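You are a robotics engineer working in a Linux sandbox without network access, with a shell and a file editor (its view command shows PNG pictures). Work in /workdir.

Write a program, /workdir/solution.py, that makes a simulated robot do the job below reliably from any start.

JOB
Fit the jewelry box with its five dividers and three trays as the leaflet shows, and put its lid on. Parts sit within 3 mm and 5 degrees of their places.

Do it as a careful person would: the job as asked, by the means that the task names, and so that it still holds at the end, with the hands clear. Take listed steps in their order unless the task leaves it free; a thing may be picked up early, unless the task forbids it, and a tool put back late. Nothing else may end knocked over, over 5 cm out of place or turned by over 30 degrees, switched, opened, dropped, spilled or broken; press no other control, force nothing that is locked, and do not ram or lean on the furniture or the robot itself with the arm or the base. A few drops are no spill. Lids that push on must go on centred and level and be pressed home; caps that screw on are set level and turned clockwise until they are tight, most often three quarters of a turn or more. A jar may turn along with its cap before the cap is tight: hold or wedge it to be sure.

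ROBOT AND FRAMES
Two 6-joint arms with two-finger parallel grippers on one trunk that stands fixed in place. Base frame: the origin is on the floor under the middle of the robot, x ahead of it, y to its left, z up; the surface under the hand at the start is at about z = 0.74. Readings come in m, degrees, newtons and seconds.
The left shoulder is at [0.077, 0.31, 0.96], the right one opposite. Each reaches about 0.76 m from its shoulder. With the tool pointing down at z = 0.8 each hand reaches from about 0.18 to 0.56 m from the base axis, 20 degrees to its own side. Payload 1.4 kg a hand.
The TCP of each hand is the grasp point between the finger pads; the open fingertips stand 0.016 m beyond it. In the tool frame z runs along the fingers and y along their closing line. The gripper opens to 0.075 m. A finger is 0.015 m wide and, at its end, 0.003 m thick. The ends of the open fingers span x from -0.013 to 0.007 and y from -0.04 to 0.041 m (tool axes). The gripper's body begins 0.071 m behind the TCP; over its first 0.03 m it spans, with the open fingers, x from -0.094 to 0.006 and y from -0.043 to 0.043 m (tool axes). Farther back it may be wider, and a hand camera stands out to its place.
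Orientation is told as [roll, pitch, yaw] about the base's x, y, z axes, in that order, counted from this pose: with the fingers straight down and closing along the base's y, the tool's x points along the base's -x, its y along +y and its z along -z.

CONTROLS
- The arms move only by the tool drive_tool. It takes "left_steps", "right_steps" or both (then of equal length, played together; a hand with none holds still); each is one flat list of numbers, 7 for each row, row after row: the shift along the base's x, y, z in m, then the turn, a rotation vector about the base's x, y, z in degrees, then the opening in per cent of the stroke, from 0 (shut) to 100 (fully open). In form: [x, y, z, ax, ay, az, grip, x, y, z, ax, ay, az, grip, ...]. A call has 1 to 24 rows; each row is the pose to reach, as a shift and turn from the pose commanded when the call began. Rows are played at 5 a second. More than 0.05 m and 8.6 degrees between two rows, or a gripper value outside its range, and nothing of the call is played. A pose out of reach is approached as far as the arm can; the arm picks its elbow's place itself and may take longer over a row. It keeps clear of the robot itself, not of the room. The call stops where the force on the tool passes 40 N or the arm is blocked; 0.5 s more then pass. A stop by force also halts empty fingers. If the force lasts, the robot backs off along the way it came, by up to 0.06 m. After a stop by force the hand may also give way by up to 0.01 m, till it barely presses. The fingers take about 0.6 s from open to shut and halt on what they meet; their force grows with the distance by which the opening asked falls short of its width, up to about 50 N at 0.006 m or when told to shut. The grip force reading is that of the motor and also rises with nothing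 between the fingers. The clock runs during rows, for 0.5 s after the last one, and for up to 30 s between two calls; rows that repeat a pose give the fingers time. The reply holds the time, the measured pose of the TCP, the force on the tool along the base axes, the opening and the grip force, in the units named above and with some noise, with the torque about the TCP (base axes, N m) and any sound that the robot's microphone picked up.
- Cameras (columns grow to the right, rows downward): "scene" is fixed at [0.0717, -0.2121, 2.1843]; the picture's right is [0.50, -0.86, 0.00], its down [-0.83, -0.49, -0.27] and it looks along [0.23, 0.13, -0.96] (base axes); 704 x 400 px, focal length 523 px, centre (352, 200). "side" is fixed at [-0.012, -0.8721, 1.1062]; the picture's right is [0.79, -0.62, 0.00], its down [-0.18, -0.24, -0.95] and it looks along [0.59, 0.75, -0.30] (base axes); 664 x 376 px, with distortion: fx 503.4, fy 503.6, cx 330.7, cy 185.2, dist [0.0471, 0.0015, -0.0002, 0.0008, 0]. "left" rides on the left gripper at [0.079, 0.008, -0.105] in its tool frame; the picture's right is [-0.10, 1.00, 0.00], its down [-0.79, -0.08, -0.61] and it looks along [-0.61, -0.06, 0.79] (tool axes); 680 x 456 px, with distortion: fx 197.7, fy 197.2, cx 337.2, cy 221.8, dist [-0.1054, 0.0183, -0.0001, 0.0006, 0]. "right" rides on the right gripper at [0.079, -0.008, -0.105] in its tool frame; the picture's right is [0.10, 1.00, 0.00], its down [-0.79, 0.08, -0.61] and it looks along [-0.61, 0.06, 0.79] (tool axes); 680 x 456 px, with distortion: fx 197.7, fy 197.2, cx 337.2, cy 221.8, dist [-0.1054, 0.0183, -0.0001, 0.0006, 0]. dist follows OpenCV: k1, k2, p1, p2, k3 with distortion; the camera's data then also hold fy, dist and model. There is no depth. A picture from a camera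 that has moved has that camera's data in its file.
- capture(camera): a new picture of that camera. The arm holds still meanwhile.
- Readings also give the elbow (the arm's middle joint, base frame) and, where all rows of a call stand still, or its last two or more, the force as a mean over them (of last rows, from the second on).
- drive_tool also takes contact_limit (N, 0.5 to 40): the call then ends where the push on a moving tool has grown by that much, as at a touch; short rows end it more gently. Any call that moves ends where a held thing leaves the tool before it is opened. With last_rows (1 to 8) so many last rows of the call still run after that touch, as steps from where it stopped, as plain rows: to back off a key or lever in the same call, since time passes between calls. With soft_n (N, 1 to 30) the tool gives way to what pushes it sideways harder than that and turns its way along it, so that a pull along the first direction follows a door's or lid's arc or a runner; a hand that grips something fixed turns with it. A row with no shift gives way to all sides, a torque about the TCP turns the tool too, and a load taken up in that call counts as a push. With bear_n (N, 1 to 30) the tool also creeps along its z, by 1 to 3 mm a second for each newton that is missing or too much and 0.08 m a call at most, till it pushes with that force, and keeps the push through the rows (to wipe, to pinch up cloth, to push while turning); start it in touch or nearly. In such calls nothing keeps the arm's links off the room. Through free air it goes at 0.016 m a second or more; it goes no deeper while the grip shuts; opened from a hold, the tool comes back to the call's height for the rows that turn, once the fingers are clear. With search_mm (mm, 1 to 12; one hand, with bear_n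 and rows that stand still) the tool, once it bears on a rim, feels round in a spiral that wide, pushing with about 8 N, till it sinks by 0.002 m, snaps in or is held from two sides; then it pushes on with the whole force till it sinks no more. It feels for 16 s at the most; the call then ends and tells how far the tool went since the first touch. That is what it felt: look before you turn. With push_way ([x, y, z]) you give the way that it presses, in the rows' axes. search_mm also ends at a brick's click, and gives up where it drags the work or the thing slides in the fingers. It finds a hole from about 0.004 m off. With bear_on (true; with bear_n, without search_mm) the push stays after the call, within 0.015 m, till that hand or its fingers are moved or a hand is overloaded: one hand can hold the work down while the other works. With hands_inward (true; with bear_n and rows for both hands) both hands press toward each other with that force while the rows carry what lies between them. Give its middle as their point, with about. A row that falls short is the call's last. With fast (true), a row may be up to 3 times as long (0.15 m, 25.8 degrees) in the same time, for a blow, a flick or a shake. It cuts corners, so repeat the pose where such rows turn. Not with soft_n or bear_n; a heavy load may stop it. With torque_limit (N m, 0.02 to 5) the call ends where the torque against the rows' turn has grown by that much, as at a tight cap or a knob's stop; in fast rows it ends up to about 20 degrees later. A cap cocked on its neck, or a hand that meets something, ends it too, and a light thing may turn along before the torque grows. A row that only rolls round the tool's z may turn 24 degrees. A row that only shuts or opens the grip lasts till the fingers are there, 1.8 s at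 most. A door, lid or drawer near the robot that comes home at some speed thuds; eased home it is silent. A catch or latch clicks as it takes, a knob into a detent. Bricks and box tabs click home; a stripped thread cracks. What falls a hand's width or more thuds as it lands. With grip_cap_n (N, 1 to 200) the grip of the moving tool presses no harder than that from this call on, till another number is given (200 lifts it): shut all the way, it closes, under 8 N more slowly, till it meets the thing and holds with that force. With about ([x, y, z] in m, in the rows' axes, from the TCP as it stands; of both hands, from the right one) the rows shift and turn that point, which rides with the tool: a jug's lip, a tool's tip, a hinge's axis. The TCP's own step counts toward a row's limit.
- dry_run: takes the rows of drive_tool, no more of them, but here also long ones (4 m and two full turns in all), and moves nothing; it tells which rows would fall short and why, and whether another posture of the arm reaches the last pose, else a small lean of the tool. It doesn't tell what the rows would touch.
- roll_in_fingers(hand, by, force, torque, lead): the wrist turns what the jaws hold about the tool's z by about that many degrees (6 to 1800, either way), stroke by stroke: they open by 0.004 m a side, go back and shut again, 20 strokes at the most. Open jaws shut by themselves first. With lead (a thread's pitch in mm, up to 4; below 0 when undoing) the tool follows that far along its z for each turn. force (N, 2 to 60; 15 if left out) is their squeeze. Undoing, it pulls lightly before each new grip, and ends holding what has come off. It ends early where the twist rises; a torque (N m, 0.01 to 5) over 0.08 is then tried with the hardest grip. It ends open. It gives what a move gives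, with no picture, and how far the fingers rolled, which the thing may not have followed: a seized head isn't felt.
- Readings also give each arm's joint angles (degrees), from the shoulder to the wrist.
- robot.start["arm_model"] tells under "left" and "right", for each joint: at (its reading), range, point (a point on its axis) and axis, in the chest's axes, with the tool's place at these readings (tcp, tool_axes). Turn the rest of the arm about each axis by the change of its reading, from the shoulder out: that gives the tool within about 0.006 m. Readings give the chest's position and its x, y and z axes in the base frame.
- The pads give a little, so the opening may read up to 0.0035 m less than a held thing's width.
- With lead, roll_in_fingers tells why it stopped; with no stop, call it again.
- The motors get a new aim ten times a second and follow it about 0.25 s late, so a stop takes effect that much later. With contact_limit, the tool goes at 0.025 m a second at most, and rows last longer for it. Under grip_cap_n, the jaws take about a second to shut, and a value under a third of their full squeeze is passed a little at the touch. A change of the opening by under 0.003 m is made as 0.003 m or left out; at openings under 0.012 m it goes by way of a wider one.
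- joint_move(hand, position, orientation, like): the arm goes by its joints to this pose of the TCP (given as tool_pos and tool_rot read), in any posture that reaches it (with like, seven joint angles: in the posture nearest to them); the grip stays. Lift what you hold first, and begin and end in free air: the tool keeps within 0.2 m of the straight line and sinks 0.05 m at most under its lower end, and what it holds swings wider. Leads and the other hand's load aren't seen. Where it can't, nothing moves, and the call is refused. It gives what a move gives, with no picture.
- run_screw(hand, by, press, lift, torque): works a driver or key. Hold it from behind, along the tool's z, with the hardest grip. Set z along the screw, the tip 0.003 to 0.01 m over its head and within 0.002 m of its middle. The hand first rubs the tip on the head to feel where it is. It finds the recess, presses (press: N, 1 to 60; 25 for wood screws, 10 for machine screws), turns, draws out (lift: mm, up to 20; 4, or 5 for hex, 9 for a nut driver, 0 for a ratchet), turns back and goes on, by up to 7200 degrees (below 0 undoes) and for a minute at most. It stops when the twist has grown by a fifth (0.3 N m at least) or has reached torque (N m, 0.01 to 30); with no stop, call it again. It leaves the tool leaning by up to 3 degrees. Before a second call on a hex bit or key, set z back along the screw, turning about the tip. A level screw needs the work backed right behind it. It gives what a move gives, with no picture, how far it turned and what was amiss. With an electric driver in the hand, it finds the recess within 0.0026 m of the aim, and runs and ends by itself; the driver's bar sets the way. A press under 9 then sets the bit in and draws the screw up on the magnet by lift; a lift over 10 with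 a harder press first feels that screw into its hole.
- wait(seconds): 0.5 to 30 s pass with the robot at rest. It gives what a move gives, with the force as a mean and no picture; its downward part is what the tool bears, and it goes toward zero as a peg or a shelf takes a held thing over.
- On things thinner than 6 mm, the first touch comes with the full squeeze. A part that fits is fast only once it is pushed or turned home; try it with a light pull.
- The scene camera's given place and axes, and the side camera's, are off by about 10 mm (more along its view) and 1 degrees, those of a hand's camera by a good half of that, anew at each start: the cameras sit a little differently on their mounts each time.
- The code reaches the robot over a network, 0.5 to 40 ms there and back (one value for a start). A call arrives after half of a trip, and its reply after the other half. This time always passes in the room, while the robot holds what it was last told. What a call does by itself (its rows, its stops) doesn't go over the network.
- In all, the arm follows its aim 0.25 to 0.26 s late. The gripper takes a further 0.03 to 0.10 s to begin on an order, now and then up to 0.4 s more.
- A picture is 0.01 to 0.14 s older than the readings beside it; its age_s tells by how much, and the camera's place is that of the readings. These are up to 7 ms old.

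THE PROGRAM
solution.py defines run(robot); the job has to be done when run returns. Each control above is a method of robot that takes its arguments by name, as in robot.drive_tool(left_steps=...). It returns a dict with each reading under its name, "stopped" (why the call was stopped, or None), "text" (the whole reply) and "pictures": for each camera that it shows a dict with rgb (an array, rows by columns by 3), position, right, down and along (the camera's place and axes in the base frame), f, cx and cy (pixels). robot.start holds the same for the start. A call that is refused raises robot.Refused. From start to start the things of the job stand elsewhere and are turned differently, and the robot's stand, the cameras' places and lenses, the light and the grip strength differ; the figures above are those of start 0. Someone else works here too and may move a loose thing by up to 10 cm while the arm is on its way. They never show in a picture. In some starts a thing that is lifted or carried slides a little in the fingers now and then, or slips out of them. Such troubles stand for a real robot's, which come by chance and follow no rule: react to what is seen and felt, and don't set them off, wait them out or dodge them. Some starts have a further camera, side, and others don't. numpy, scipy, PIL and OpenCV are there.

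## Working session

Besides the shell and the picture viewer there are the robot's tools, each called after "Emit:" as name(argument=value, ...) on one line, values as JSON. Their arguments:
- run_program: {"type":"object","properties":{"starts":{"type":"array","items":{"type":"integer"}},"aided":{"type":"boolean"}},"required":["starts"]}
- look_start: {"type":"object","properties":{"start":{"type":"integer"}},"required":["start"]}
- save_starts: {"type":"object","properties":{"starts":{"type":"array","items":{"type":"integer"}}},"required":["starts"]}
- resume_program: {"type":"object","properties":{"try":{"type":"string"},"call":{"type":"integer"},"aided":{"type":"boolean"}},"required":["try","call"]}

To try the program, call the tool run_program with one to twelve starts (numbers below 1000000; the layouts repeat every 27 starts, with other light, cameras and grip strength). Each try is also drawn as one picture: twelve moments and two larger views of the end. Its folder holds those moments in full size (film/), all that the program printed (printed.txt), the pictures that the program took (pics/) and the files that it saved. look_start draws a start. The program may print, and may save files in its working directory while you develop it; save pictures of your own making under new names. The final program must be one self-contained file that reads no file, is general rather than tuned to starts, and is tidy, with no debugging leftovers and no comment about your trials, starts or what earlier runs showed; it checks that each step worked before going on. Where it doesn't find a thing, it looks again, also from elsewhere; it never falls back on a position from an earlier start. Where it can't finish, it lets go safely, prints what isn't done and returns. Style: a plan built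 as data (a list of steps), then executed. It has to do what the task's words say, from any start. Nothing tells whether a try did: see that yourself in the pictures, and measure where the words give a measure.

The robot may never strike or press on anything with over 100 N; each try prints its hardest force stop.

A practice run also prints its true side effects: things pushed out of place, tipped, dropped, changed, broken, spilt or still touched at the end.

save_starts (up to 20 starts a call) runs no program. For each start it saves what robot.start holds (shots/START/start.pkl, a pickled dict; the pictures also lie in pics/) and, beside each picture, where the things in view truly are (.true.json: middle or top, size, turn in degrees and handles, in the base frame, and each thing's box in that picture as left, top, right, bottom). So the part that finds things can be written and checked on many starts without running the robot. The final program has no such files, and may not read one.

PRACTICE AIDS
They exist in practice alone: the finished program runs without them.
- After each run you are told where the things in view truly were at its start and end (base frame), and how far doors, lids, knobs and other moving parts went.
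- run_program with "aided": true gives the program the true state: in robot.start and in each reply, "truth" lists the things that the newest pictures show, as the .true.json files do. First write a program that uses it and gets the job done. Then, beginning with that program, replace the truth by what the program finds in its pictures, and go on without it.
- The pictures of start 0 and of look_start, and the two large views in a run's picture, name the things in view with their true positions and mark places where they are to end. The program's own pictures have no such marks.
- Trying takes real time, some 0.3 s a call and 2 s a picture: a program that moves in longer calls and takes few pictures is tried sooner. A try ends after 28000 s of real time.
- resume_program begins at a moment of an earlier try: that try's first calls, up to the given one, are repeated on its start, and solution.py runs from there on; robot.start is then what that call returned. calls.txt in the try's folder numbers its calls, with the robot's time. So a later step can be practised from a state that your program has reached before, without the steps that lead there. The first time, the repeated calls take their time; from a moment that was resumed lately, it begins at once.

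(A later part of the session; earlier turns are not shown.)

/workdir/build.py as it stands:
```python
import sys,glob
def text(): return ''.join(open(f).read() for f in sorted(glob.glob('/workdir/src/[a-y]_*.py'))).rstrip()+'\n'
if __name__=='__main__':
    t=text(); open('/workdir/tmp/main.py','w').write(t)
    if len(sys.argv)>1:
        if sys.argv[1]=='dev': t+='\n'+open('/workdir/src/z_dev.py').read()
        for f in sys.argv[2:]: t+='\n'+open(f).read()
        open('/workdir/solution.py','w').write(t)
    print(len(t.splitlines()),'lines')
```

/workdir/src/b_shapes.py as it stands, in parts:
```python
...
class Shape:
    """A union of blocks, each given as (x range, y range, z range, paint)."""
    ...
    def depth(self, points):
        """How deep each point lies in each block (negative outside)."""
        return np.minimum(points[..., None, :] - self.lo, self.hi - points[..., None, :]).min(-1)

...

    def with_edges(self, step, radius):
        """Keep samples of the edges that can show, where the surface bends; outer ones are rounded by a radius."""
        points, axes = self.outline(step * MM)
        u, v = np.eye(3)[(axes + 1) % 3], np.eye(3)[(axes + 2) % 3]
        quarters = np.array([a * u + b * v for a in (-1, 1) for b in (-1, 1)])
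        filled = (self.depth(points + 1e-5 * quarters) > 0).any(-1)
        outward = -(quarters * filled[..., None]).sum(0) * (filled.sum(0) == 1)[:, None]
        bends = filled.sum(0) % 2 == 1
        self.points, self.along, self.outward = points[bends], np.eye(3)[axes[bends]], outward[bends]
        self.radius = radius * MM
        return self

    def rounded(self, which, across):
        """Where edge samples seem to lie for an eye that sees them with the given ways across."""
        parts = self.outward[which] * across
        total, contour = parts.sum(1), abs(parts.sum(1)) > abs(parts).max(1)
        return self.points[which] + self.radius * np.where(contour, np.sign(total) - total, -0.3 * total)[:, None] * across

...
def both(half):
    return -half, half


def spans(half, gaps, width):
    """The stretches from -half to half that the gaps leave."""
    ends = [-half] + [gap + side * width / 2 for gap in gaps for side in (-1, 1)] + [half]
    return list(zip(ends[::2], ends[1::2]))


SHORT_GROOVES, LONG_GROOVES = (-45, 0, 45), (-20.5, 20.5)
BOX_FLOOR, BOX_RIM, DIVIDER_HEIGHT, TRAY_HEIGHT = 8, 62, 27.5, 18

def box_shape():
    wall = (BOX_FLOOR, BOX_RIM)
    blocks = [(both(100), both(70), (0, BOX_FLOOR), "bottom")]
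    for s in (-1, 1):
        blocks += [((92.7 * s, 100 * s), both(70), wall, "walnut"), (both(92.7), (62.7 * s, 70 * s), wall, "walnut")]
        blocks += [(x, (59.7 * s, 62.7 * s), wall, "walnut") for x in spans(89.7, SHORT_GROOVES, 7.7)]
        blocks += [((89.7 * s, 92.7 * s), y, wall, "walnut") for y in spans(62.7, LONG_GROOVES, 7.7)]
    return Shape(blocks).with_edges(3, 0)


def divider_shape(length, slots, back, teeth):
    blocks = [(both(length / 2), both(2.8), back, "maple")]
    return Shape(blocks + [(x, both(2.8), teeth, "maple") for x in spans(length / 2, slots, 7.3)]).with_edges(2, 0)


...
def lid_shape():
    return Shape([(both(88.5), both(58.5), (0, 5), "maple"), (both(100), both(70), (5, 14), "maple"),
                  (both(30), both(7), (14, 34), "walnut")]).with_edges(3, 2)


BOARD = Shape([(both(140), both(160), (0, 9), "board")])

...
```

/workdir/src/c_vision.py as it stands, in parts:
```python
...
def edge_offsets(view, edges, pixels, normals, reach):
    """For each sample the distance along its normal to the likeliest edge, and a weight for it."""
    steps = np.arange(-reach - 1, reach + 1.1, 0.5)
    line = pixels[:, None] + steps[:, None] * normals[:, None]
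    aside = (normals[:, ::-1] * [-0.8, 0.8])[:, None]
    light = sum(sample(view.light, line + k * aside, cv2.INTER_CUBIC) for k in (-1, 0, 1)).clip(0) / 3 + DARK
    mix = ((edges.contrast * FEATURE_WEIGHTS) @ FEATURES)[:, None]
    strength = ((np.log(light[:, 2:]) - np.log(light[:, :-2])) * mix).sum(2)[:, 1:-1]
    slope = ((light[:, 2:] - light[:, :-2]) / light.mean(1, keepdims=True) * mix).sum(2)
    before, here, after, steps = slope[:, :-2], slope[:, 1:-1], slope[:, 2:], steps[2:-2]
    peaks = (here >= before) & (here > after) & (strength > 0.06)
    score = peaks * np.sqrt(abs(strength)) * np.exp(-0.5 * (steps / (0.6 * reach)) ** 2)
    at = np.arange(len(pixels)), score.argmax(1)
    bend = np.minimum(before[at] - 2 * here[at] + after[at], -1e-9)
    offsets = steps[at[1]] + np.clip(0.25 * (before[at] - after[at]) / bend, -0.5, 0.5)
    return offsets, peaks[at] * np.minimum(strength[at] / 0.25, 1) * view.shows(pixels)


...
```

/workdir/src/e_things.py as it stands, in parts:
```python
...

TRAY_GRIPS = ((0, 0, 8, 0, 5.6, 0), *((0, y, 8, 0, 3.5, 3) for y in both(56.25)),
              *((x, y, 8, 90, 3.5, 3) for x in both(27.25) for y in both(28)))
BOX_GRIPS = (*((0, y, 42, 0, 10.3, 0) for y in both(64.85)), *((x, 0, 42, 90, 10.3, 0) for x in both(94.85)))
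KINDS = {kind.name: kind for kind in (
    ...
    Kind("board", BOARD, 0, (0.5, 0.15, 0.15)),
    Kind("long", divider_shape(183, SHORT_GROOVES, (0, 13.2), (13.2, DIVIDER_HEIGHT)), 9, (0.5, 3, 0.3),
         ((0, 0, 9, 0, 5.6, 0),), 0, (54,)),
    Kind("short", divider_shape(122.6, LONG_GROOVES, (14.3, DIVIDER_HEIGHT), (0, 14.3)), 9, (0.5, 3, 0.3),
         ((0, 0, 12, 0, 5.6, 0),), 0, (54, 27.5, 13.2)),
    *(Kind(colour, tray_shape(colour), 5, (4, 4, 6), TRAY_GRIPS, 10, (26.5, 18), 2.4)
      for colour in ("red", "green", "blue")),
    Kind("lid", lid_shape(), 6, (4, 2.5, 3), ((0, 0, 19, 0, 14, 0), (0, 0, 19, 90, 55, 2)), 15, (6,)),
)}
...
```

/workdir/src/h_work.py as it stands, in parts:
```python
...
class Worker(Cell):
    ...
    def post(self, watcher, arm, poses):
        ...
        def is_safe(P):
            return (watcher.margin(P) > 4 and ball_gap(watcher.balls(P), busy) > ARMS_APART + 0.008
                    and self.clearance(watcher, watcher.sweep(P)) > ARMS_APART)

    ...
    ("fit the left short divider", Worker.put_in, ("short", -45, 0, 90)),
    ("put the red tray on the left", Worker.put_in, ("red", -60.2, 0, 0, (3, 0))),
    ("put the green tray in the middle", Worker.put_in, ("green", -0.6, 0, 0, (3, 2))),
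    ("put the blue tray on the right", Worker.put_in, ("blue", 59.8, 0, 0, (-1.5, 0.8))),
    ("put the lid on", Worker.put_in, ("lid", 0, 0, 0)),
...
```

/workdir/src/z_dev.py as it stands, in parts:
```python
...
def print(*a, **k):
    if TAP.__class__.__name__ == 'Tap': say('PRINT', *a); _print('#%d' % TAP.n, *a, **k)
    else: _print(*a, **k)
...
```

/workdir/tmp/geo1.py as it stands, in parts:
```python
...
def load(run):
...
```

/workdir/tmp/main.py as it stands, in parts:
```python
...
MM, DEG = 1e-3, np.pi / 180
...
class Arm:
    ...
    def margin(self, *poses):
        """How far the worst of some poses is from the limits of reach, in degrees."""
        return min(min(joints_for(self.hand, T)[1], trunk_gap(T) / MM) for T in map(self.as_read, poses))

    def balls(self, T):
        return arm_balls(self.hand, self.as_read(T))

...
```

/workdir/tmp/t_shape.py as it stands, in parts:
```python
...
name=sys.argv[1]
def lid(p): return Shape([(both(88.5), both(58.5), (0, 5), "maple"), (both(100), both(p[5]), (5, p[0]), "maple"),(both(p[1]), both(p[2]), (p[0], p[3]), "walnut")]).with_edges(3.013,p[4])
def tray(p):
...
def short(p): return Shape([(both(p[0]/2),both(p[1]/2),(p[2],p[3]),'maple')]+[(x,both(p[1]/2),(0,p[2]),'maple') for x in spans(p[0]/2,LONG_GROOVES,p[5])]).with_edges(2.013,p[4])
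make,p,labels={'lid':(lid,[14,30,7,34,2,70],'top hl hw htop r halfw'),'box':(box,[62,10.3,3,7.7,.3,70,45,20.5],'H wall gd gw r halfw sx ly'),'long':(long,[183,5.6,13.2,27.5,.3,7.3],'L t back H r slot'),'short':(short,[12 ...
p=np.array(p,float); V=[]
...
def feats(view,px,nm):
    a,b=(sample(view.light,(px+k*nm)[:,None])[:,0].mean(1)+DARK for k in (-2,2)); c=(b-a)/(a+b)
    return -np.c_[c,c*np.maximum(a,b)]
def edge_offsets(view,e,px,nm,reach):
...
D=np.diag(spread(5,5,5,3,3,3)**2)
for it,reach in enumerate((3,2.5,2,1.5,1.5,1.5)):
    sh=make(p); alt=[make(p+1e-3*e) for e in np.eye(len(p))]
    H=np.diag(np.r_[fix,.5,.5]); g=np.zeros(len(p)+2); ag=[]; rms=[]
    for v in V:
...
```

View /workdir/tmp/b.png

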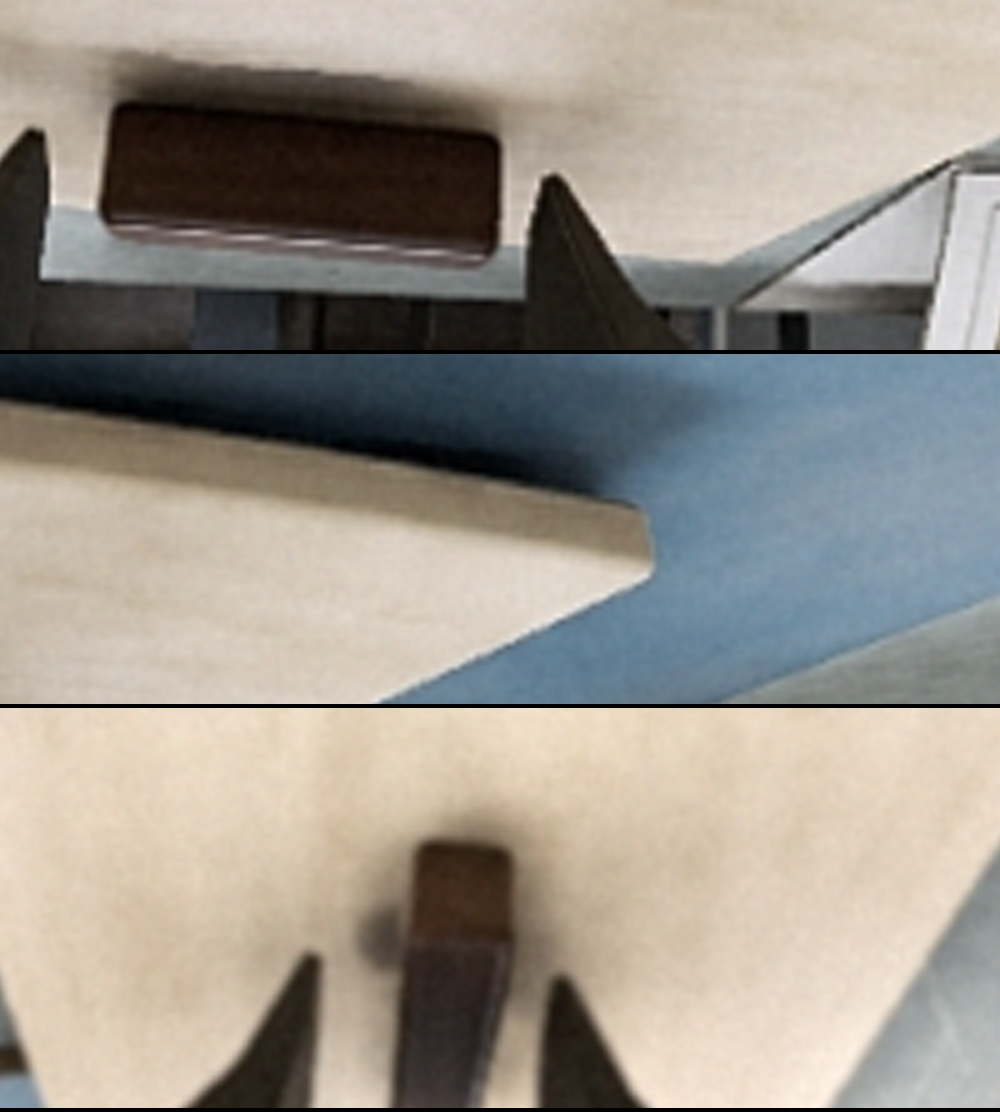

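View /workdir/tmp/a.png

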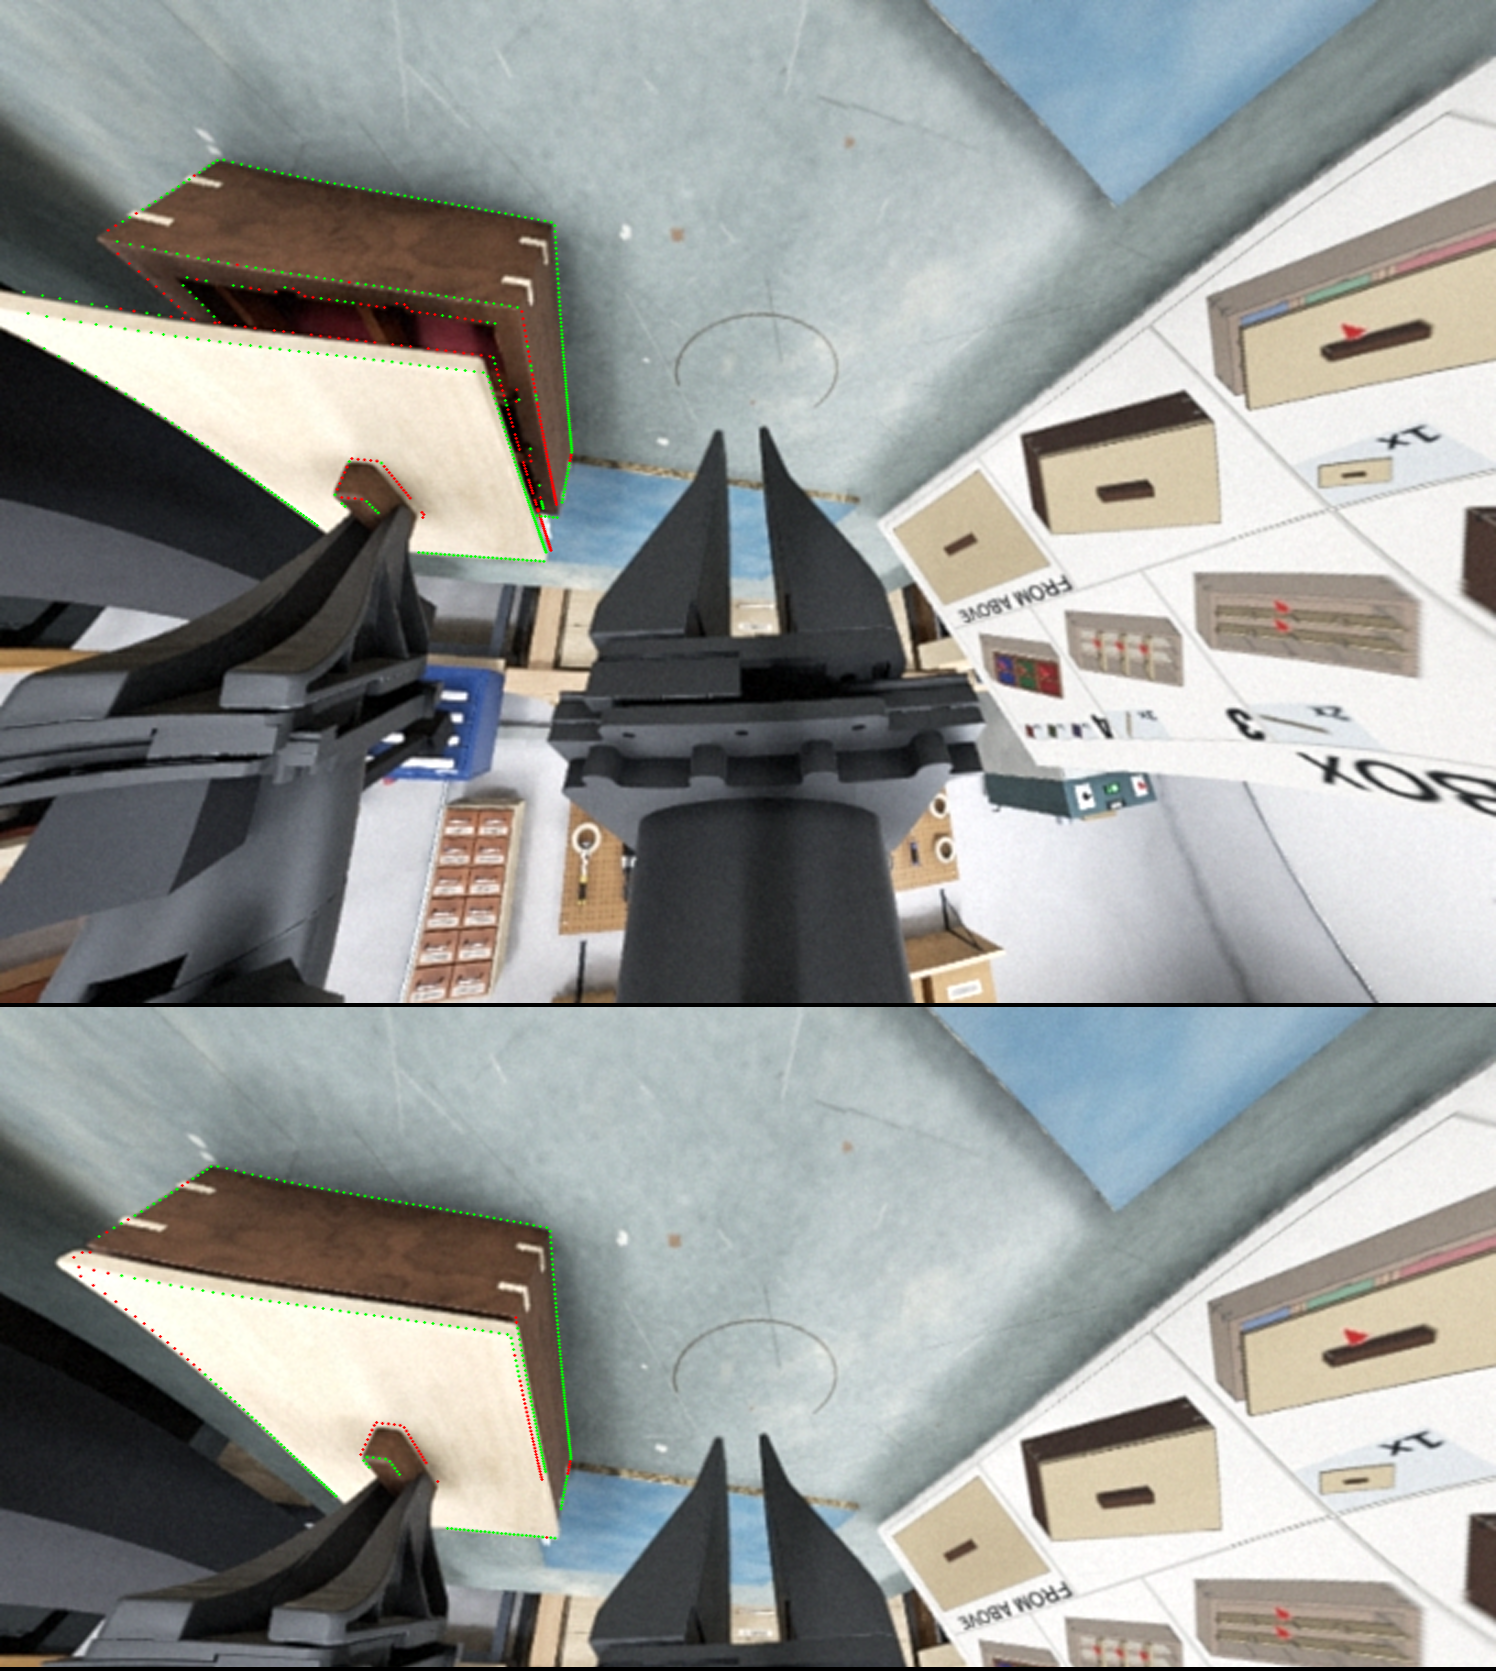

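```bash
cd /workdir; python - <<'E'
p='src/b_shapes.py'; s=open(p).read()
s=s.replace('''    def with_edges(self, step, radius):
        """Keep samples of the edges that can show, where the surface bends; outer ones are rounded by a radius."""''','''    def with_edges(self, step, radii=0):
        """Keep samples of the edges that can show, where the surface bends; a radius rounds a block's outer ones."""''')
s=s.replace("        self.radius = radius * MM\n","        self.radii = np.broadcast_to(radii, len(self.lo))[self.depth(self.points).argmax(1)] * MM\n")
s=s.replace("        return self.points[which] + self.radius * np.where(contour, np.sign(total) - total, -0.3 * total)[:, None] * across","        inset = self.radii[which] * np.where(contour, total - np.sign(total), 0.3 * total)\n        return self.points[which] - inset[:, None] * across")
s=s.replace("with_edges(3, 0)","with_edges(3)").replace("with_edges(2, 0)","with_edges(2)")
s=s.replace('(14, 34), "walnut")]).with_edges(3, 2)','(14.1, 34), "walnut")]).with_edges(3, (0, 2, 3))')
open(p,'w').write(s)
p='tmp/t_shape.py'; s=open(p).read()
s=s.replace('(p[0], p[3]), "walnut")]).with_edges(3.013,p[4])','(p[0]+.1, p[3]), "walnut")]).with_edges(3.013,(0,p[4],p[6]))').replace("[14,30,7,34,2,70],'top hl hw htop r halfw'","[14,30,7,34,2,70,3],'top hl hw htop r halfw rh'")
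s=s.replace("return -np.c_[c,c*np.maximum(a,b)]","m=np.maximum(a,b); return -np.c_[c*(m<.25),c*(m>=.25)*(m<.5),c*(m>=.5)*(m<.75),c*(m>=.75)]").replace("np.r_[fix,.5,.5]","np.r_[fix,.5,.5,.5,.5]").replace("len(p)+2","len(p)+4").replace("[0.,0.]","[0.]*4").replace("d[:-2]","d[:-4]").replace("d[-2:]","d[-4:]")
s=s.replace("(3,2.5,2,1.5,1.5,1.5)","(3,2.5,2,2,2,1.5,1.5)")
open(p,'w').write(s)
E
python build.py; (python tmp/t_shape.py lid 90 hl=30 hw=7 htop=34 halfw=70 >/dev/null 2>tmp/o1 &  python tmp/t_shape.py lid 90 htop=34 >/dev/null 2>tmp/o2; wait; cat tmp/o1 tmp/o2)
```

```text
1492 lines
85 views top hl hw htop r halfw rh
[14. 30.  7. 34.  2. 70.  3.] [0. 0. 0. 0.] agree 0.849 rms 0.354
[13.22 30.    7.   34.    0.79 70.    3.87] [-0.01  0.05 -0.12 -0.08] agree 0.867 rms 0.303
[12.92 30.    7.   34.    0.3  70.    4.33] [-0.11 -0.02 -0.23 -0.21] agree 0.875 rms 0.264
[12.81 30.    7.   34.    0.18 70.    4.53] [-0.2  -0.07 -0.28 -0.27] agree 0.878 rms 0.266
[12.77 30.    7.   34.    0.15 70.    4.62] [-0.26 -0.09 -0.31 -0.31] agree 0.880 rms 0.265
[12.74 30.    7.   34.    0.15 70.    4.68] [-0.29 -0.08 -0.31 -0.31] agree 0.883 rms 0.221
[12.71 30.    7.   34.    0.12 70.    4.72] [-0.31 -0.1  -0.31 -0.31] agree 0.885 rms 0.221
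[12.69 30.    7.   34.    0.11 70.    4.74] [-0.32 -0.1  -0.31 -0.31] +- [0.04 0.   0.   0.   0.07 0.   0.06 0.03 0.03 0.02 0.03]
85 views top hl hw htop r halfw rh
[14. 30.  7. 34.  2. 70.  3.] [0. 0. 0. 0.] agree 0.849 rms 0.354
[13.24 30.1   6.94 34.    0.81 70.09  3.9 ] [-0.05  0.03 -0.13 -0.09] agree 0.870 rms 0.302
[12.87 30.17  6.94 34.    0.2  70.08  4.45] [-0.17 -0.03 -0.24 -0.22] agree 0.879 rms 0.263
[12.75 30.18  6.93 34.    0.04 70.05  4.66] [-0.26 -0.07 -0.28 -0.28] agree 0.880 rms 0.264
[12.72 30.17  6.92 34.    0.02 70.04  4.75] [-0.32 -0.1  -0.31 -0.31] agree 0.884 rms 0.261
[12.72 30.16  6.91 34.    0.06 70.04  4.78] [-0.36 -0.11 -0.32 -0.32] agree 0.885 rms 0.219
[12.67 30.16  6.9  34.    0.02 70.01  4.79] [-0.37 -0.12 -0.31 -0.31] agree 0.885 rms 0.218
[12.65 30.15  6.9  34.    0.01 70.    4.81] [-0.37 -0.12 -0.31 -0.31] +- [0.05 0.03 0.02 0.   0.09 0.03 0.08 0.03 0.03 0.03 0.04]
```

```bash
cd /workdir; python - <<'E'
p='tmp/t_shape.py'; s=open(p).read()
s=s.replace('(p[0]+.1, p[3]), "walnut")','(p[7], p[3]), "walnut")').replace("[14,30,7,34,2,70,3],'top hl hw htop r halfw rh'","[13,30,7,34,.5,70,3.5,13.6],'top hl hw htop r halfw rh hbase'")
open(p,'w').write(s)
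p='src/c_vision.py'; s=open(p).read()
s=s.replace("    slope = ((light[:, 2:] - light[:, :-2]) / light.mean(1, keepdims=True) * mix).sum(2)","    light = light ** 0.7     # a blurred step is most nearly even in this measure\n    slope = ((light[:, 2:] - light[:, :-2]) / light.mean(1, keepdims=True) * mix).sum(2)")
open(p,'w').write(s)
E
python build.py; (python tmp/t_shape.py lid 90 hl=30 hw=7 htop=34 halfw=70 >/dev/null 2>tmp/o1 &  python tmp/t_shape.py box 70 H=62 halfw=70 >/dev/null 2>tmp/o2; wait; tail -n 3 tmp/o1 tmp/o2); (python tmp/t_shape.py long 70 L=183 >/dev/null 2>tmp/o1 &  python tmp/t_shape.py short 70 L=123 >/dev/null 2>tmp/o2; wait; cat tmp/o1 tmp/o2 | grep -v "^\[.*agree" ; tail -qn 2 tmp/o1 tmp/o2;  python tmp/t_shape.py red 50 halfw=29 >/dev/null 2>tmp/o1 &  python tmp/t_shape.py blue 50 halfw=29 >/dev/null 2>tmp/o2; wait; cat tmp/o1 tmp/o2)
```

```text
1493 lines
==> tmp/o1 <==
[12.78 30.    7.   34.    0.47 70.    4.64 12.85] [-0.05  0.21  0.06  0.1 ] agree 0.886 rms 0.220
[12.75 30.    7.   34.    0.47 70.    4.64 12.82] [-0.05  0.21  0.07  0.1 ] agree 0.885 rms 0.219
[12.73 30.    7.   34.    0.47 70.    4.65 12.79] [-0.05  0.21  0.07  0.1 ] +- [0.04 0.   0.   0.   0.08 0.   0.07 0.05 0.03 0.03 0.02 0.03]

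==> tmp/o2 <==
[62.   10.85  3.01  7.08  0.39 70.   45.07 20.5 ] [0.12 0.04 0.02 0.12] agree 0.900 rms 0.194
[62.   10.85  3.01  7.06  0.41 70.   45.06 20.5 ] [0.11 0.04 0.01 0.12] agree 0.900 rms 0.194
[62.   10.86  3.01  7.06  0.42 70.   45.06 20.5 ] [0.11 0.04 0.01 0.12] +- [0.   0.02 0.02 0.04 0.05 0.   0.03 0.02 0.01 0.02 0.03 0.06]
57 views L t back H r slot
[183.     5.88  13.02  27.57   0.23   7.12] [-0.06  0.04  0.1   0.15] +- [0.   0.06 0.2  0.16 0.14 0.08 0.05 0.03 0.03 0.04]
40 views L t teeth H r slot
[123.     5.99  14.23  27.38   0.67   7.41] [0.14 0.11 0.25 0.29] +- [0.   0.08 0.19 0.21 0.12 0.13 0.06 0.05 0.05 0.05]
[183.     5.88  13.02  27.58   0.24   7.12] [-0.06  0.03  0.11  0.16] agree 0.942 rms 0.161
[183.     5.88  13.02  27.57   0.23   7.12] [-0.06  0.04  0.1   0.15] +- [0.   0.06 0.2  0.16 0.14 0.08 0.05 0.03 0.03 0.04]
[123.     6.    14.26  27.37   0.68   7.4 ] [0.18 0.11 0.24 0.28] agree 0.933 rms 0.171
[123.     5.99  14.23  27.38   0.67   7.41] [0.14 0.11 0.25 0.29] +- [0.   0.08 0.19 0.21 0.12 0.13 0.06 0.05 0.05 0.05]
37 views floor H wall mid r wall2 halfw
[ 3.5 18.   3.5  2.8  0.3  3.5 29. ] [0. 0. 0. 0.] agree 0.830 rms 0.414
[ 3.57 18.03  4.23  2.87  0.8   3.99 29.  ] [0.11 0.09 0.04 0.  ] agree 0.855 rms 0.315
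[ 3.57 18.14  4.4   2.92  1.06  4.16 29.  ] [0.12 0.09 0.12 0.  ] agree 0.854 rms 0.279
[ 3.5  18.15  4.44  2.93  1.11  4.19 29.  ] [0.11 0.08 0.1  0.  ] agree 0.861 rms 0.278
[ 3.44 18.16  4.46  2.94  1.14  4.2  29.  ] [0.11 0.08 0.1  0.  ] agree 0.861 rms 0.277
[ 3.4  18.17  4.48  2.94  1.17  4.22 29.  ] [0.11 0.08 0.11 0.  ] agree 0.861 rms 0.239
[ 3.38 18.15  4.49  2.95  1.17  4.22 29.  ] [0.1  0.07 0.1  0.  ] agree 0.862 rms 0.240
[ 3.36 18.15  4.49  2.95  1.17  4.23 29.  ] [0.09 0.07 0.1  0.  ] +- [0.09 0.07 0.07 0.04 0.11 0.07 0.   0.02 0.02 0.07 0.71]
41 views floor H wall mid r wall2 halfw
[ 3.5 18.   3.5  2.8  0.3  3.5 29. ] [0. 0. 0. 0.] agree 0.919 rms 0.354
[ 3.41 17.78  4.    2.9   0.48  3.76 29.  ] [ 0.06  0.09  0.1  -0.11] agree 0.928 rms 0.264
[ 3.34 17.73  4.07  2.94  0.52  3.79 29.  ] [ 0.07  0.09  0.1  -0.08] agree 0.925 rms 0.243
[ 3.31 17.69  4.09  2.95  0.54  3.8  29.  ] [ 0.06  0.08  0.09 -0.09] agree 0.925 rms 0.242
[ 3.32 17.69  4.11  2.95  0.56  3.82 29.  ] [ 0.05  0.08  0.09 -0.12] agree 0.925 rms 0.241
[ 3.32 17.68  4.11  2.95  0.56  3.82 29.  ] [ 0.05  0.08  0.09 -0.13] agree 0.925 rms 0.214
[ 3.3  17.66  4.11  2.95  0.56  3.83 29.  ] [ 0.04  0.06  0.07 -0.19] agree 0.925 rms 0.214
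[ 3.3  17.65  4.11  2.94  0.55  3.82 29.  ] [ 0.03  0.06  0.06 -0.21] +- [0.08 0.05 0.05 0.03 0.09 0.05 0.   0.02 0.02 0.07 0.5 ]
```

```bash
cd /workdir; python - <<'E'
import pickle,numpy as np
for run,rng in (('016_start5',range(608,619)),('017_start1',range(673,676))):
    L=pickle.load(open(f'runs/{run}/log.pkl','rb'))
    for i in rng:
        n,k,r=L[i]
        if n=='drive_tool': print(i+1,list(k)[0],len(list(k.values())[0])//7,r['time_s'],r['right_tool_pos'],r['right_tool_rot'],r['right_gripper_width'],r['right_grasp_force'],r['right_force'],r['stopped'])
    print([l for l in L[rng[-1]-(run[2]=='6')][2]['text'].splitlines() if len(l)>70 or 'sound' in l])
E
grep -h "hold \[" runs/01[67]*/say.txt | awk '{gsub(/[\[\]]/," "); print $3,$5,$7}' | awk 'NR%2==1{a=$1;b=$2;c=$3} NR%2==0{printf "%.1f,%.1f,%.1f ", $1-a,$2-b,$3-c}' | fold -w 200; echo; grep -h "PRINT\|survey" runs/017_start22/say.txt | cut -c1-250
```

```text
609 right_steps 5 598.2 [0.234, -0.4977, 0.9863] [1.1, -13.6, -23.7] 0.0137 57.8 [1.6, -0.7, -2.0] None
611 right_steps 24 606.2 [0.4544, -0.2292, 0.9293] [-0.4, -20.6, 38.5] 0.0137 57.6 [-2.4, -0.9, -2.9] None
612 right_steps 16 609.9 [0.3948, 0.035, 0.8779] [-2.1, -25.5, 76.4] 0.0137 58.0 [-1.3, -1.2, -2.3] None
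615 right_steps 24 615.6 [0.2968, -0.4724, 0.9776] [0.7, -15.2, -10.6] 0.0137 58.2 [1.3, -0.4, -1.9] None
616 right_steps 5 617.1 [0.2337, -0.4979, 0.985] [1.1, -13.6, -23.7] 0.0137 58.2 [1.5, -1.1, -1.4] None
618 right_steps 24 624.4 [0.4538, -0.2372, 0.9333] [-0.4, -21.0, 37.2] 0.0 44.9 [-3.0, -0.9, -0.1] stopped in row 24 (right hand): the held thing left the tool; the commanded pose is now the measured one
619 right_steps 16 628.2 [0.2346, -0.4962, 0.9873] [1.0, -13.7, -23.6] 0.0 45.1 [1.2, -0.1, 0.8] None
['stopped in row 24 (right hand): the held thing left the tool; the commanded pose is now the measured one']
675 right_steps 3 635.3 [0.6955, -0.2566, 0.7881] [0.9, -41.9, -13.4] 0.0596 51.0 [2.6, -0.4, 6.0] None
676 right_steps 4 637.3 [0.6927, -0.2567, 0.8401] [0.8, -41.4, -13.2] 0.0 39.4 [0.9, 0.1, 0.2] stopped in row 4 (right hand): the held thing left the tool; the commanded pose is now the measured one
['stopped in row 4 (right hand): the held thing left the tool; the commanded pose is now the measured one']
0.2,0.7,0.7 -2.0,3.7,-9.3 0.9,-0.3,1.1 0.1,-0.2,0.3 0.2,-0.1,0.2 0.3,-0.5,0.1 0.2,-0.2,0.1 0.0,0.0,-0.2 0.3,-0.3,-0.2 0.1,0.1,0.0 0.2,0.0,0.0 0.1,0.0,0.0 0.4,-0.2,0.6 0.8,1.8,-0.1 0.1,-0.2,0.2 0.1,-0.
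3,0.5 -0.1,0.0,0.1 -0.1,0.1,0.1 0.1,-0.1,-0.1 0.1,-0.1,-0.1 0.3,-0.1,0.1 -4.0,2.0,0.0 1.1,-0.3,-0.5 -0.5,-1.6,-1.3 0.3,0.5,-0.4 0.8,0.6,-1.6 -3.2,1.3,0.9 1.5,-1.8,1.4 2.1,0.1,0.0 -0.6,0.4,1.1 -2.6,-0.
3,-0.2 3.1,-0.1,0.3 -1.9,-1.1,-0.8 -1.0,1.3,-1.0 -1.0,1.9,0.7 1.9,-0.1,-0.1 0.4,-1.5,1.5 1.9,-1.3,-0.9 0.2,0.2,0.1 0.0,2.1,1.1 -2.4,-0.7,-0.7 0.1,-0.2,-1.0 -0.9,0.6,0.0 0.4,-0.9,0.5 2.3,0.8,-0.6 0.0,-
0.2,-0.2 -5.9,-2.1,-0.7 6.1,4.3,0.3 -2.9,-0.7,0.2 -0.9,-1.0,-0.8 0.6,-0.2,0.2 -0.7,0.1,-0.3 0.6,1.4,-0.1 -0.7,0.0,-0.1 0.5,-1.0,0.3 -2.4,-1.6,-0.8 -0.9,3.6,0.8 3.5,-1.0,-0.1 0.7,0.6,-0.3 -3.5,-0.9,-1.
5 -1.6,-0.4,-0.4 2.1,0.1,-0.4 -1.0,0.8,-1.3 0.7,1.6,0.8 -0.6,-2.9,0.3 -0.9,0.3,0.1 -0.1,2.6,0.1 1.0,-0.9,0.6 -0.3,-1.4,0.1 -2.3,0.0,0.0 2.2,1.4,-0.8 -3.8,-1.4,0.2 3.0,0.5,0.6 0.7,-0.6,-0.4 
#3 survey box(452,178,-79) board(512,458,90) board(522,-162,89) long(587,458,90) long(540,458,90) short(395,455,90) short(442,458,91) short(492,458,91) red(287,-295,49) green(452,-12,91) blue(442,-165,90) lid(677,-202,150)
#25 PRINT slide the box within reach of both arms: the box is not where it was
#28 survey box(465,172,-78) board(527,452,91) board(537,-168,89) long(600,455,91) long(553,453,90) short(408,450,91) short(455,452,91) short(505,453,91) red(300,-300,49) green(465,-18,91) blue(457,-172,90) lid(693,-210,150)
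#465 PRINT put the red tray on the left: the right arm stopped: out of reach
#467 survey box(370,112,-78) board(531,448,90) board(538,-177,89) green(467,-25,91) blue(458,-180,90) lid(695,-218,149)
#702 PRINT done
#702 PRINT end t=678 real=815
```

```bash
cd /workdir; python - <<'E'
p='src/c_vision.py'; s=open(p).read()
s=s.replace("light = light ** 0.7 ","light = light ** 0.78")
open(p,'w').write(s)
p='src/b_shapes.py'; s=open(p).read()
a=s.index("BOX_FLOOR, BOX_RIM"); b=s.index("BOARD = Shape")
s=s[:a]+'''BOX_FLOOR, BOX_RIM, DIVIDER_HEIGHT, TRAY_HEIGHT = 8, 62, 27.6, 18
SLOT = 7.1


def box_shape():
    wall = (BOX_FLOOR, BOX_RIM)
    blocks = [(both(100), both(70), (0, BOX_FLOOR), "bottom")]
    for s in (-1, 1):
        blocks += [((92.1 * s, 100 * s), both(70), wall, "walnut"), (both(92.1), (62.1 * s, 70 * s), wall, "walnut")]
        blocks += [(x, (59.1 * s, 62.1 * s), wall, "walnut") for x in spans(89.1, SHORT_GROOVES, SLOT)]
        blocks += [((89.1 * s, 92.1 * s), y, wall, "walnut") for y in spans(62.1, LONG_GROOVES, SLOT)]
    return Shape(blocks).with_edges(3, 0.4)


def divider_shape(length, slots, back, teeth):
    blocks = [(both(length / 2), both(3), back, "maple")]
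    return Shape(blocks + [(x, both(3), teeth, "maple") for x in spans(length / 2, slots, SLOT)]).with_edges(2, 0.4)


def tray_shape(lining):
    wall = (3.3, TRAY_HEIGHT)
    blocks = [(both(29), both(58), (0, 3.3), lining), (both(25), both(3), wall, "cherry")]
    for s in (-1, 1):
        blocks += [((25 * s, 29 * s), both(58), wall, "cherry"), (both(25), (54 * s, 58 * s), wall, "cherry")]
    return Shape(blocks).with_edges(2, 0.6)


def lid_shape():
    return Shape([(both(88), both(58), (0, 5), "maple"), (both(100), both(70), (5, 12.8), "maple"),
                  (both(30), both(7), (12.9, 34), "walnut")]).with_edges(3, (0, 0.5, 4.6))


'''+s[b:]
open(p,'w').write(s)
p='src/e_things.py'; s=open(p).read()
s=s.replace("(0, 0, 8, 0, 5.6, 0), *((0, y, 8, 0, 3.5, 3) for y in both(56.25))","(0, 0, 8, 0, 6, 0), *((0, y, 8, 0, 4, 3) for y in both(56))").replace("(x, y, 8, 90, 3.5, 3) for x in both(27.25)","(x, y, 8, 90, 4, 3) for x in both(27)")
s=s.replace("(0, y, 42, 0, 10.3, 0) for y in both(64.85)","(0, y, 42, 0, 11, 0) for y in both(64.5)").replace("(x, 0, 42, 90, 10.3, 0) for x in both(94.85)","(x, 0, 42, 90, 11, 0) for x in both(94.5)")
s=s.replace("(0, 13.2), (13.2, DIVIDER_HEIGHT)","(0, 13.1), (13.1, DIVIDER_HEIGHT)").replace("divider_shape(122.6,","divider_shape(123,").replace("0, 5.6, 0),)","0, 6, 0),)").replace("(54, 27.5, 13.2)","(54, 28, 14)").replace("(26.5, 18)","(26, 18)")
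s=s.replace("((0, 0, 19, 0, 14, 0), (0, 0, 19, 90, 55, 2)), 15, (6,)","((0, 0, 17, 0, 14, 0), (0, 0, 17, 90, 60, 2)), 15, (5,)")
open(p,'w').write(s)
p='src/h_work.py'; s=open(p).read()
s=s.replace('"red", -60.2','"red", -59.5').replace('"green", -0.6','"green", -0.3').replace('"blue", 59.8, 0, 0, (-1.5, 0.8)','"blue", 59.4, 0, 0, (-1.5, 0.3)')
s=s.replace("return (watcher.margin(P) > 4 and ball_gap","return (watcher.margin(P) > 4 and watcher.balls(P)[:, 0].max() < 0.58 and ball_gap")
open(p,'w').write(s)
E
python build.py; sed -n '1,14p' runs/017_start22/say.txt | cut -c1-200;  awk '/put_in \(.red/,/#470/' runs/017_start22/say.txt | cut -c1-200 | head -24; python - <<'E'
import pickle
L=pickle.load(open('/workdir/runs/017_start22/log.pkl','rb'))
print(L[464][2]['text'][-700:]); print(len(L[464][1]['right_steps'])//7, L[463][2].get('right_joint angles'),L[464][2]['right_joint angles'])
E
```

```text
1494 lines
#3 survey box(452,178,-79) board(512,458,90) board(522,-162,89) long(587,458,90) long(540,458,90) short(395,455,90) short(442,458,91) short(492,458,91) red(287,-295,49) green(452,-12,91) blue(442,-165
#5 look L box:0.83/496/s4+
#9 look R box:0.86/476/s4+
#9 slide [466.  172.3] -77 -> [360. 120.] -78
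#9 approach box left pitch 10 roll 0 w 10.3 cost 0.0 [466.  172.3 740. ] -77
#13 look L box:0.70/428/s0+++
#15 look L box:0.69/440/s1+++
#25 look L box:X0.57/402/s1+++
#25   rematch box:X0.58/398/s0+++
#25 PRINT slide the box within reach of both arms: the box is not where it was
#28 survey box(465,172,-78) board(527,452,91) board(537,-168,89) long(600,455,91) long(553,453,90) short(408,450,91) short(455,452,91) short(505,453,91) red(300,-300,49) green(465,-18,91) blue(457,-17
#28 slide [465.4 172.3] -78 -> [360. 120.] -78
#28 approach box left pitch 10 roll 0 w 10.3 cost 0.0 [465.4 172.3 740. ] -78
#30 look L box:0.69/432/s0+++
#444 ==== put_in ('red', -60.2, 0, 0, (3, 0)) t=414 real=480
#444 approach red right pitch 30 roll -4 w 5.6 cost 2.2 [ 299.2 -299.9  745. ] 48
#446 look R red:0.83/418/s12+
#448 look R red:0.86/361/s7+
#458 look R red:0.84/412/s3
#459 gripped w 4.8 miss [ 1.3 -2.3  0.5  0.5  0.1  0.1] err [ 1.9 -1.7 -4.5  2.2  1.7 -2.1]
#462 look R red:0.88/351/s0
#462 hold [-1.2  0.  -0.5 -0.3 -0.8 -0. ] w 4.8
#465 PRINT put the red tray on the left: the right arm stopped: out of reach
#467 survey box(370,112,-78) board(531,448,90) board(538,-177,89) green(467,-25,91) blue(458,-180,90) lid(695,-218,149)
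#467 ==== put_in ('red', -60.2, 0, 0, (3, 0)) t=450 real=520
#471 look R red:0.73/353/s0
#471 hold [-1.3 -0.  -0.2 -0.4 -1.2 -0.1] w 4.8
#473 look R red:0.71/354/s0+++ box:0.67/207/s5+++ rel [15.4  2.1 46.1 -0.  -3.5 -1.7]
#474 look L box:0.82/434/s2+
#474   rematch red:0.73/153/s1 rel [15.4  2.4 46.2 -0.5 -3.5 -1.7]
#481 look R red:0.70/349/s0+++ box:0.76/168/s2 rel [ 7.  -3.6 33.1 -0.6 -0.5  0.3]
#482 look L box:0.82/421/s0
#482   rematch red:0.75/143/s2+ rel [ 6.9 -3.6 33.2 -0.7 -0.4  0.5]
#488 look R red:0.70/334/s0+++ box:0.78/165/s3 rel [ 3.3 -0.4 29.  -0.3  0.  -0.1]
#489 look L box:0.82/413/s0
#489   rematch red:0.75/162/s1 rel [ 3.4 -0.3 29.1 -0.5 -0.  -0.1]
#494    lower True 5 4.1,-0.2,24.8|-0.1 f0.5 ; 3.3,0.2,24.4|-0.1 f-0.1 ; 2.9,-0.4,22.4|-0.1 f0.4 ; 2.8,0.2,21.9|-0.1 f0.9 ; 2.8,0.5,20.9|-0.1 f1.1 F [0.8 0.7 0.7]
#495 look R red:0.77/325/s0 box:0.81/183/s0 rel [ 2.3  0.4 21.  -0.1  0.1 -0.2]
t angles: [-45.4, 1.5, 0.0, 104.7, 68.3, 87.8, -24.2]
left_elbow: [0.0789, 0.319, 1.2239]
right_tool_pos: [0.3741, -0.0008, 0.8878]
right_tool_rot: [-10.5, -6.1, -43.8]
right_force: [-2.8, -2.1, -1.2]
right_torque: [0.02, 0.0, -0.01]
right_gripper_width: 0.0048
right_grasp_force: 53.9
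right_joint angles: [40.5, 51.5, 0.0, 51.5, 87.0, 97.0, 85.6]
right_elbow: [0.232, -0.1529, 1.1241]
right hand out of reach, approached as far as the arm can: row 6 (row 6: joint 4 at its end (1 is at the shoulder); short by 0.015 m and 4.0 degrees)
right joints allow a turn about the tool's z of: [30.0, 0.0]
chest position: [-0.0002, -0.0, 0.9599]
chest axes: [[1.0, 0.0, 0.0], [0.0, 1.0, 0.0], [0.0, 0.0, 1.0]]
18 [29.2, 39.7, 0.0, 68.0, 77.5, 91.5, 54.9] [40.5, 51.5, 0.0, 51.5, 87.0, 97.0, 85.6]
```

```bash
cd /workdir; ls; wc -l src/*.py
```

```text
build.py
pics
runs
shots
solution.py
src
start0
tmp
  130 src/a_geometry.py
  146 src/b_shapes.py
  270 src/c_vision.py
   96 src/d_spot.py
   76 src/e_things.py
  154 src/f_arm.py
  229 src/g_cell.py
  393 src/h_work.py
  111 src/z_dev.py
 1605 total
```

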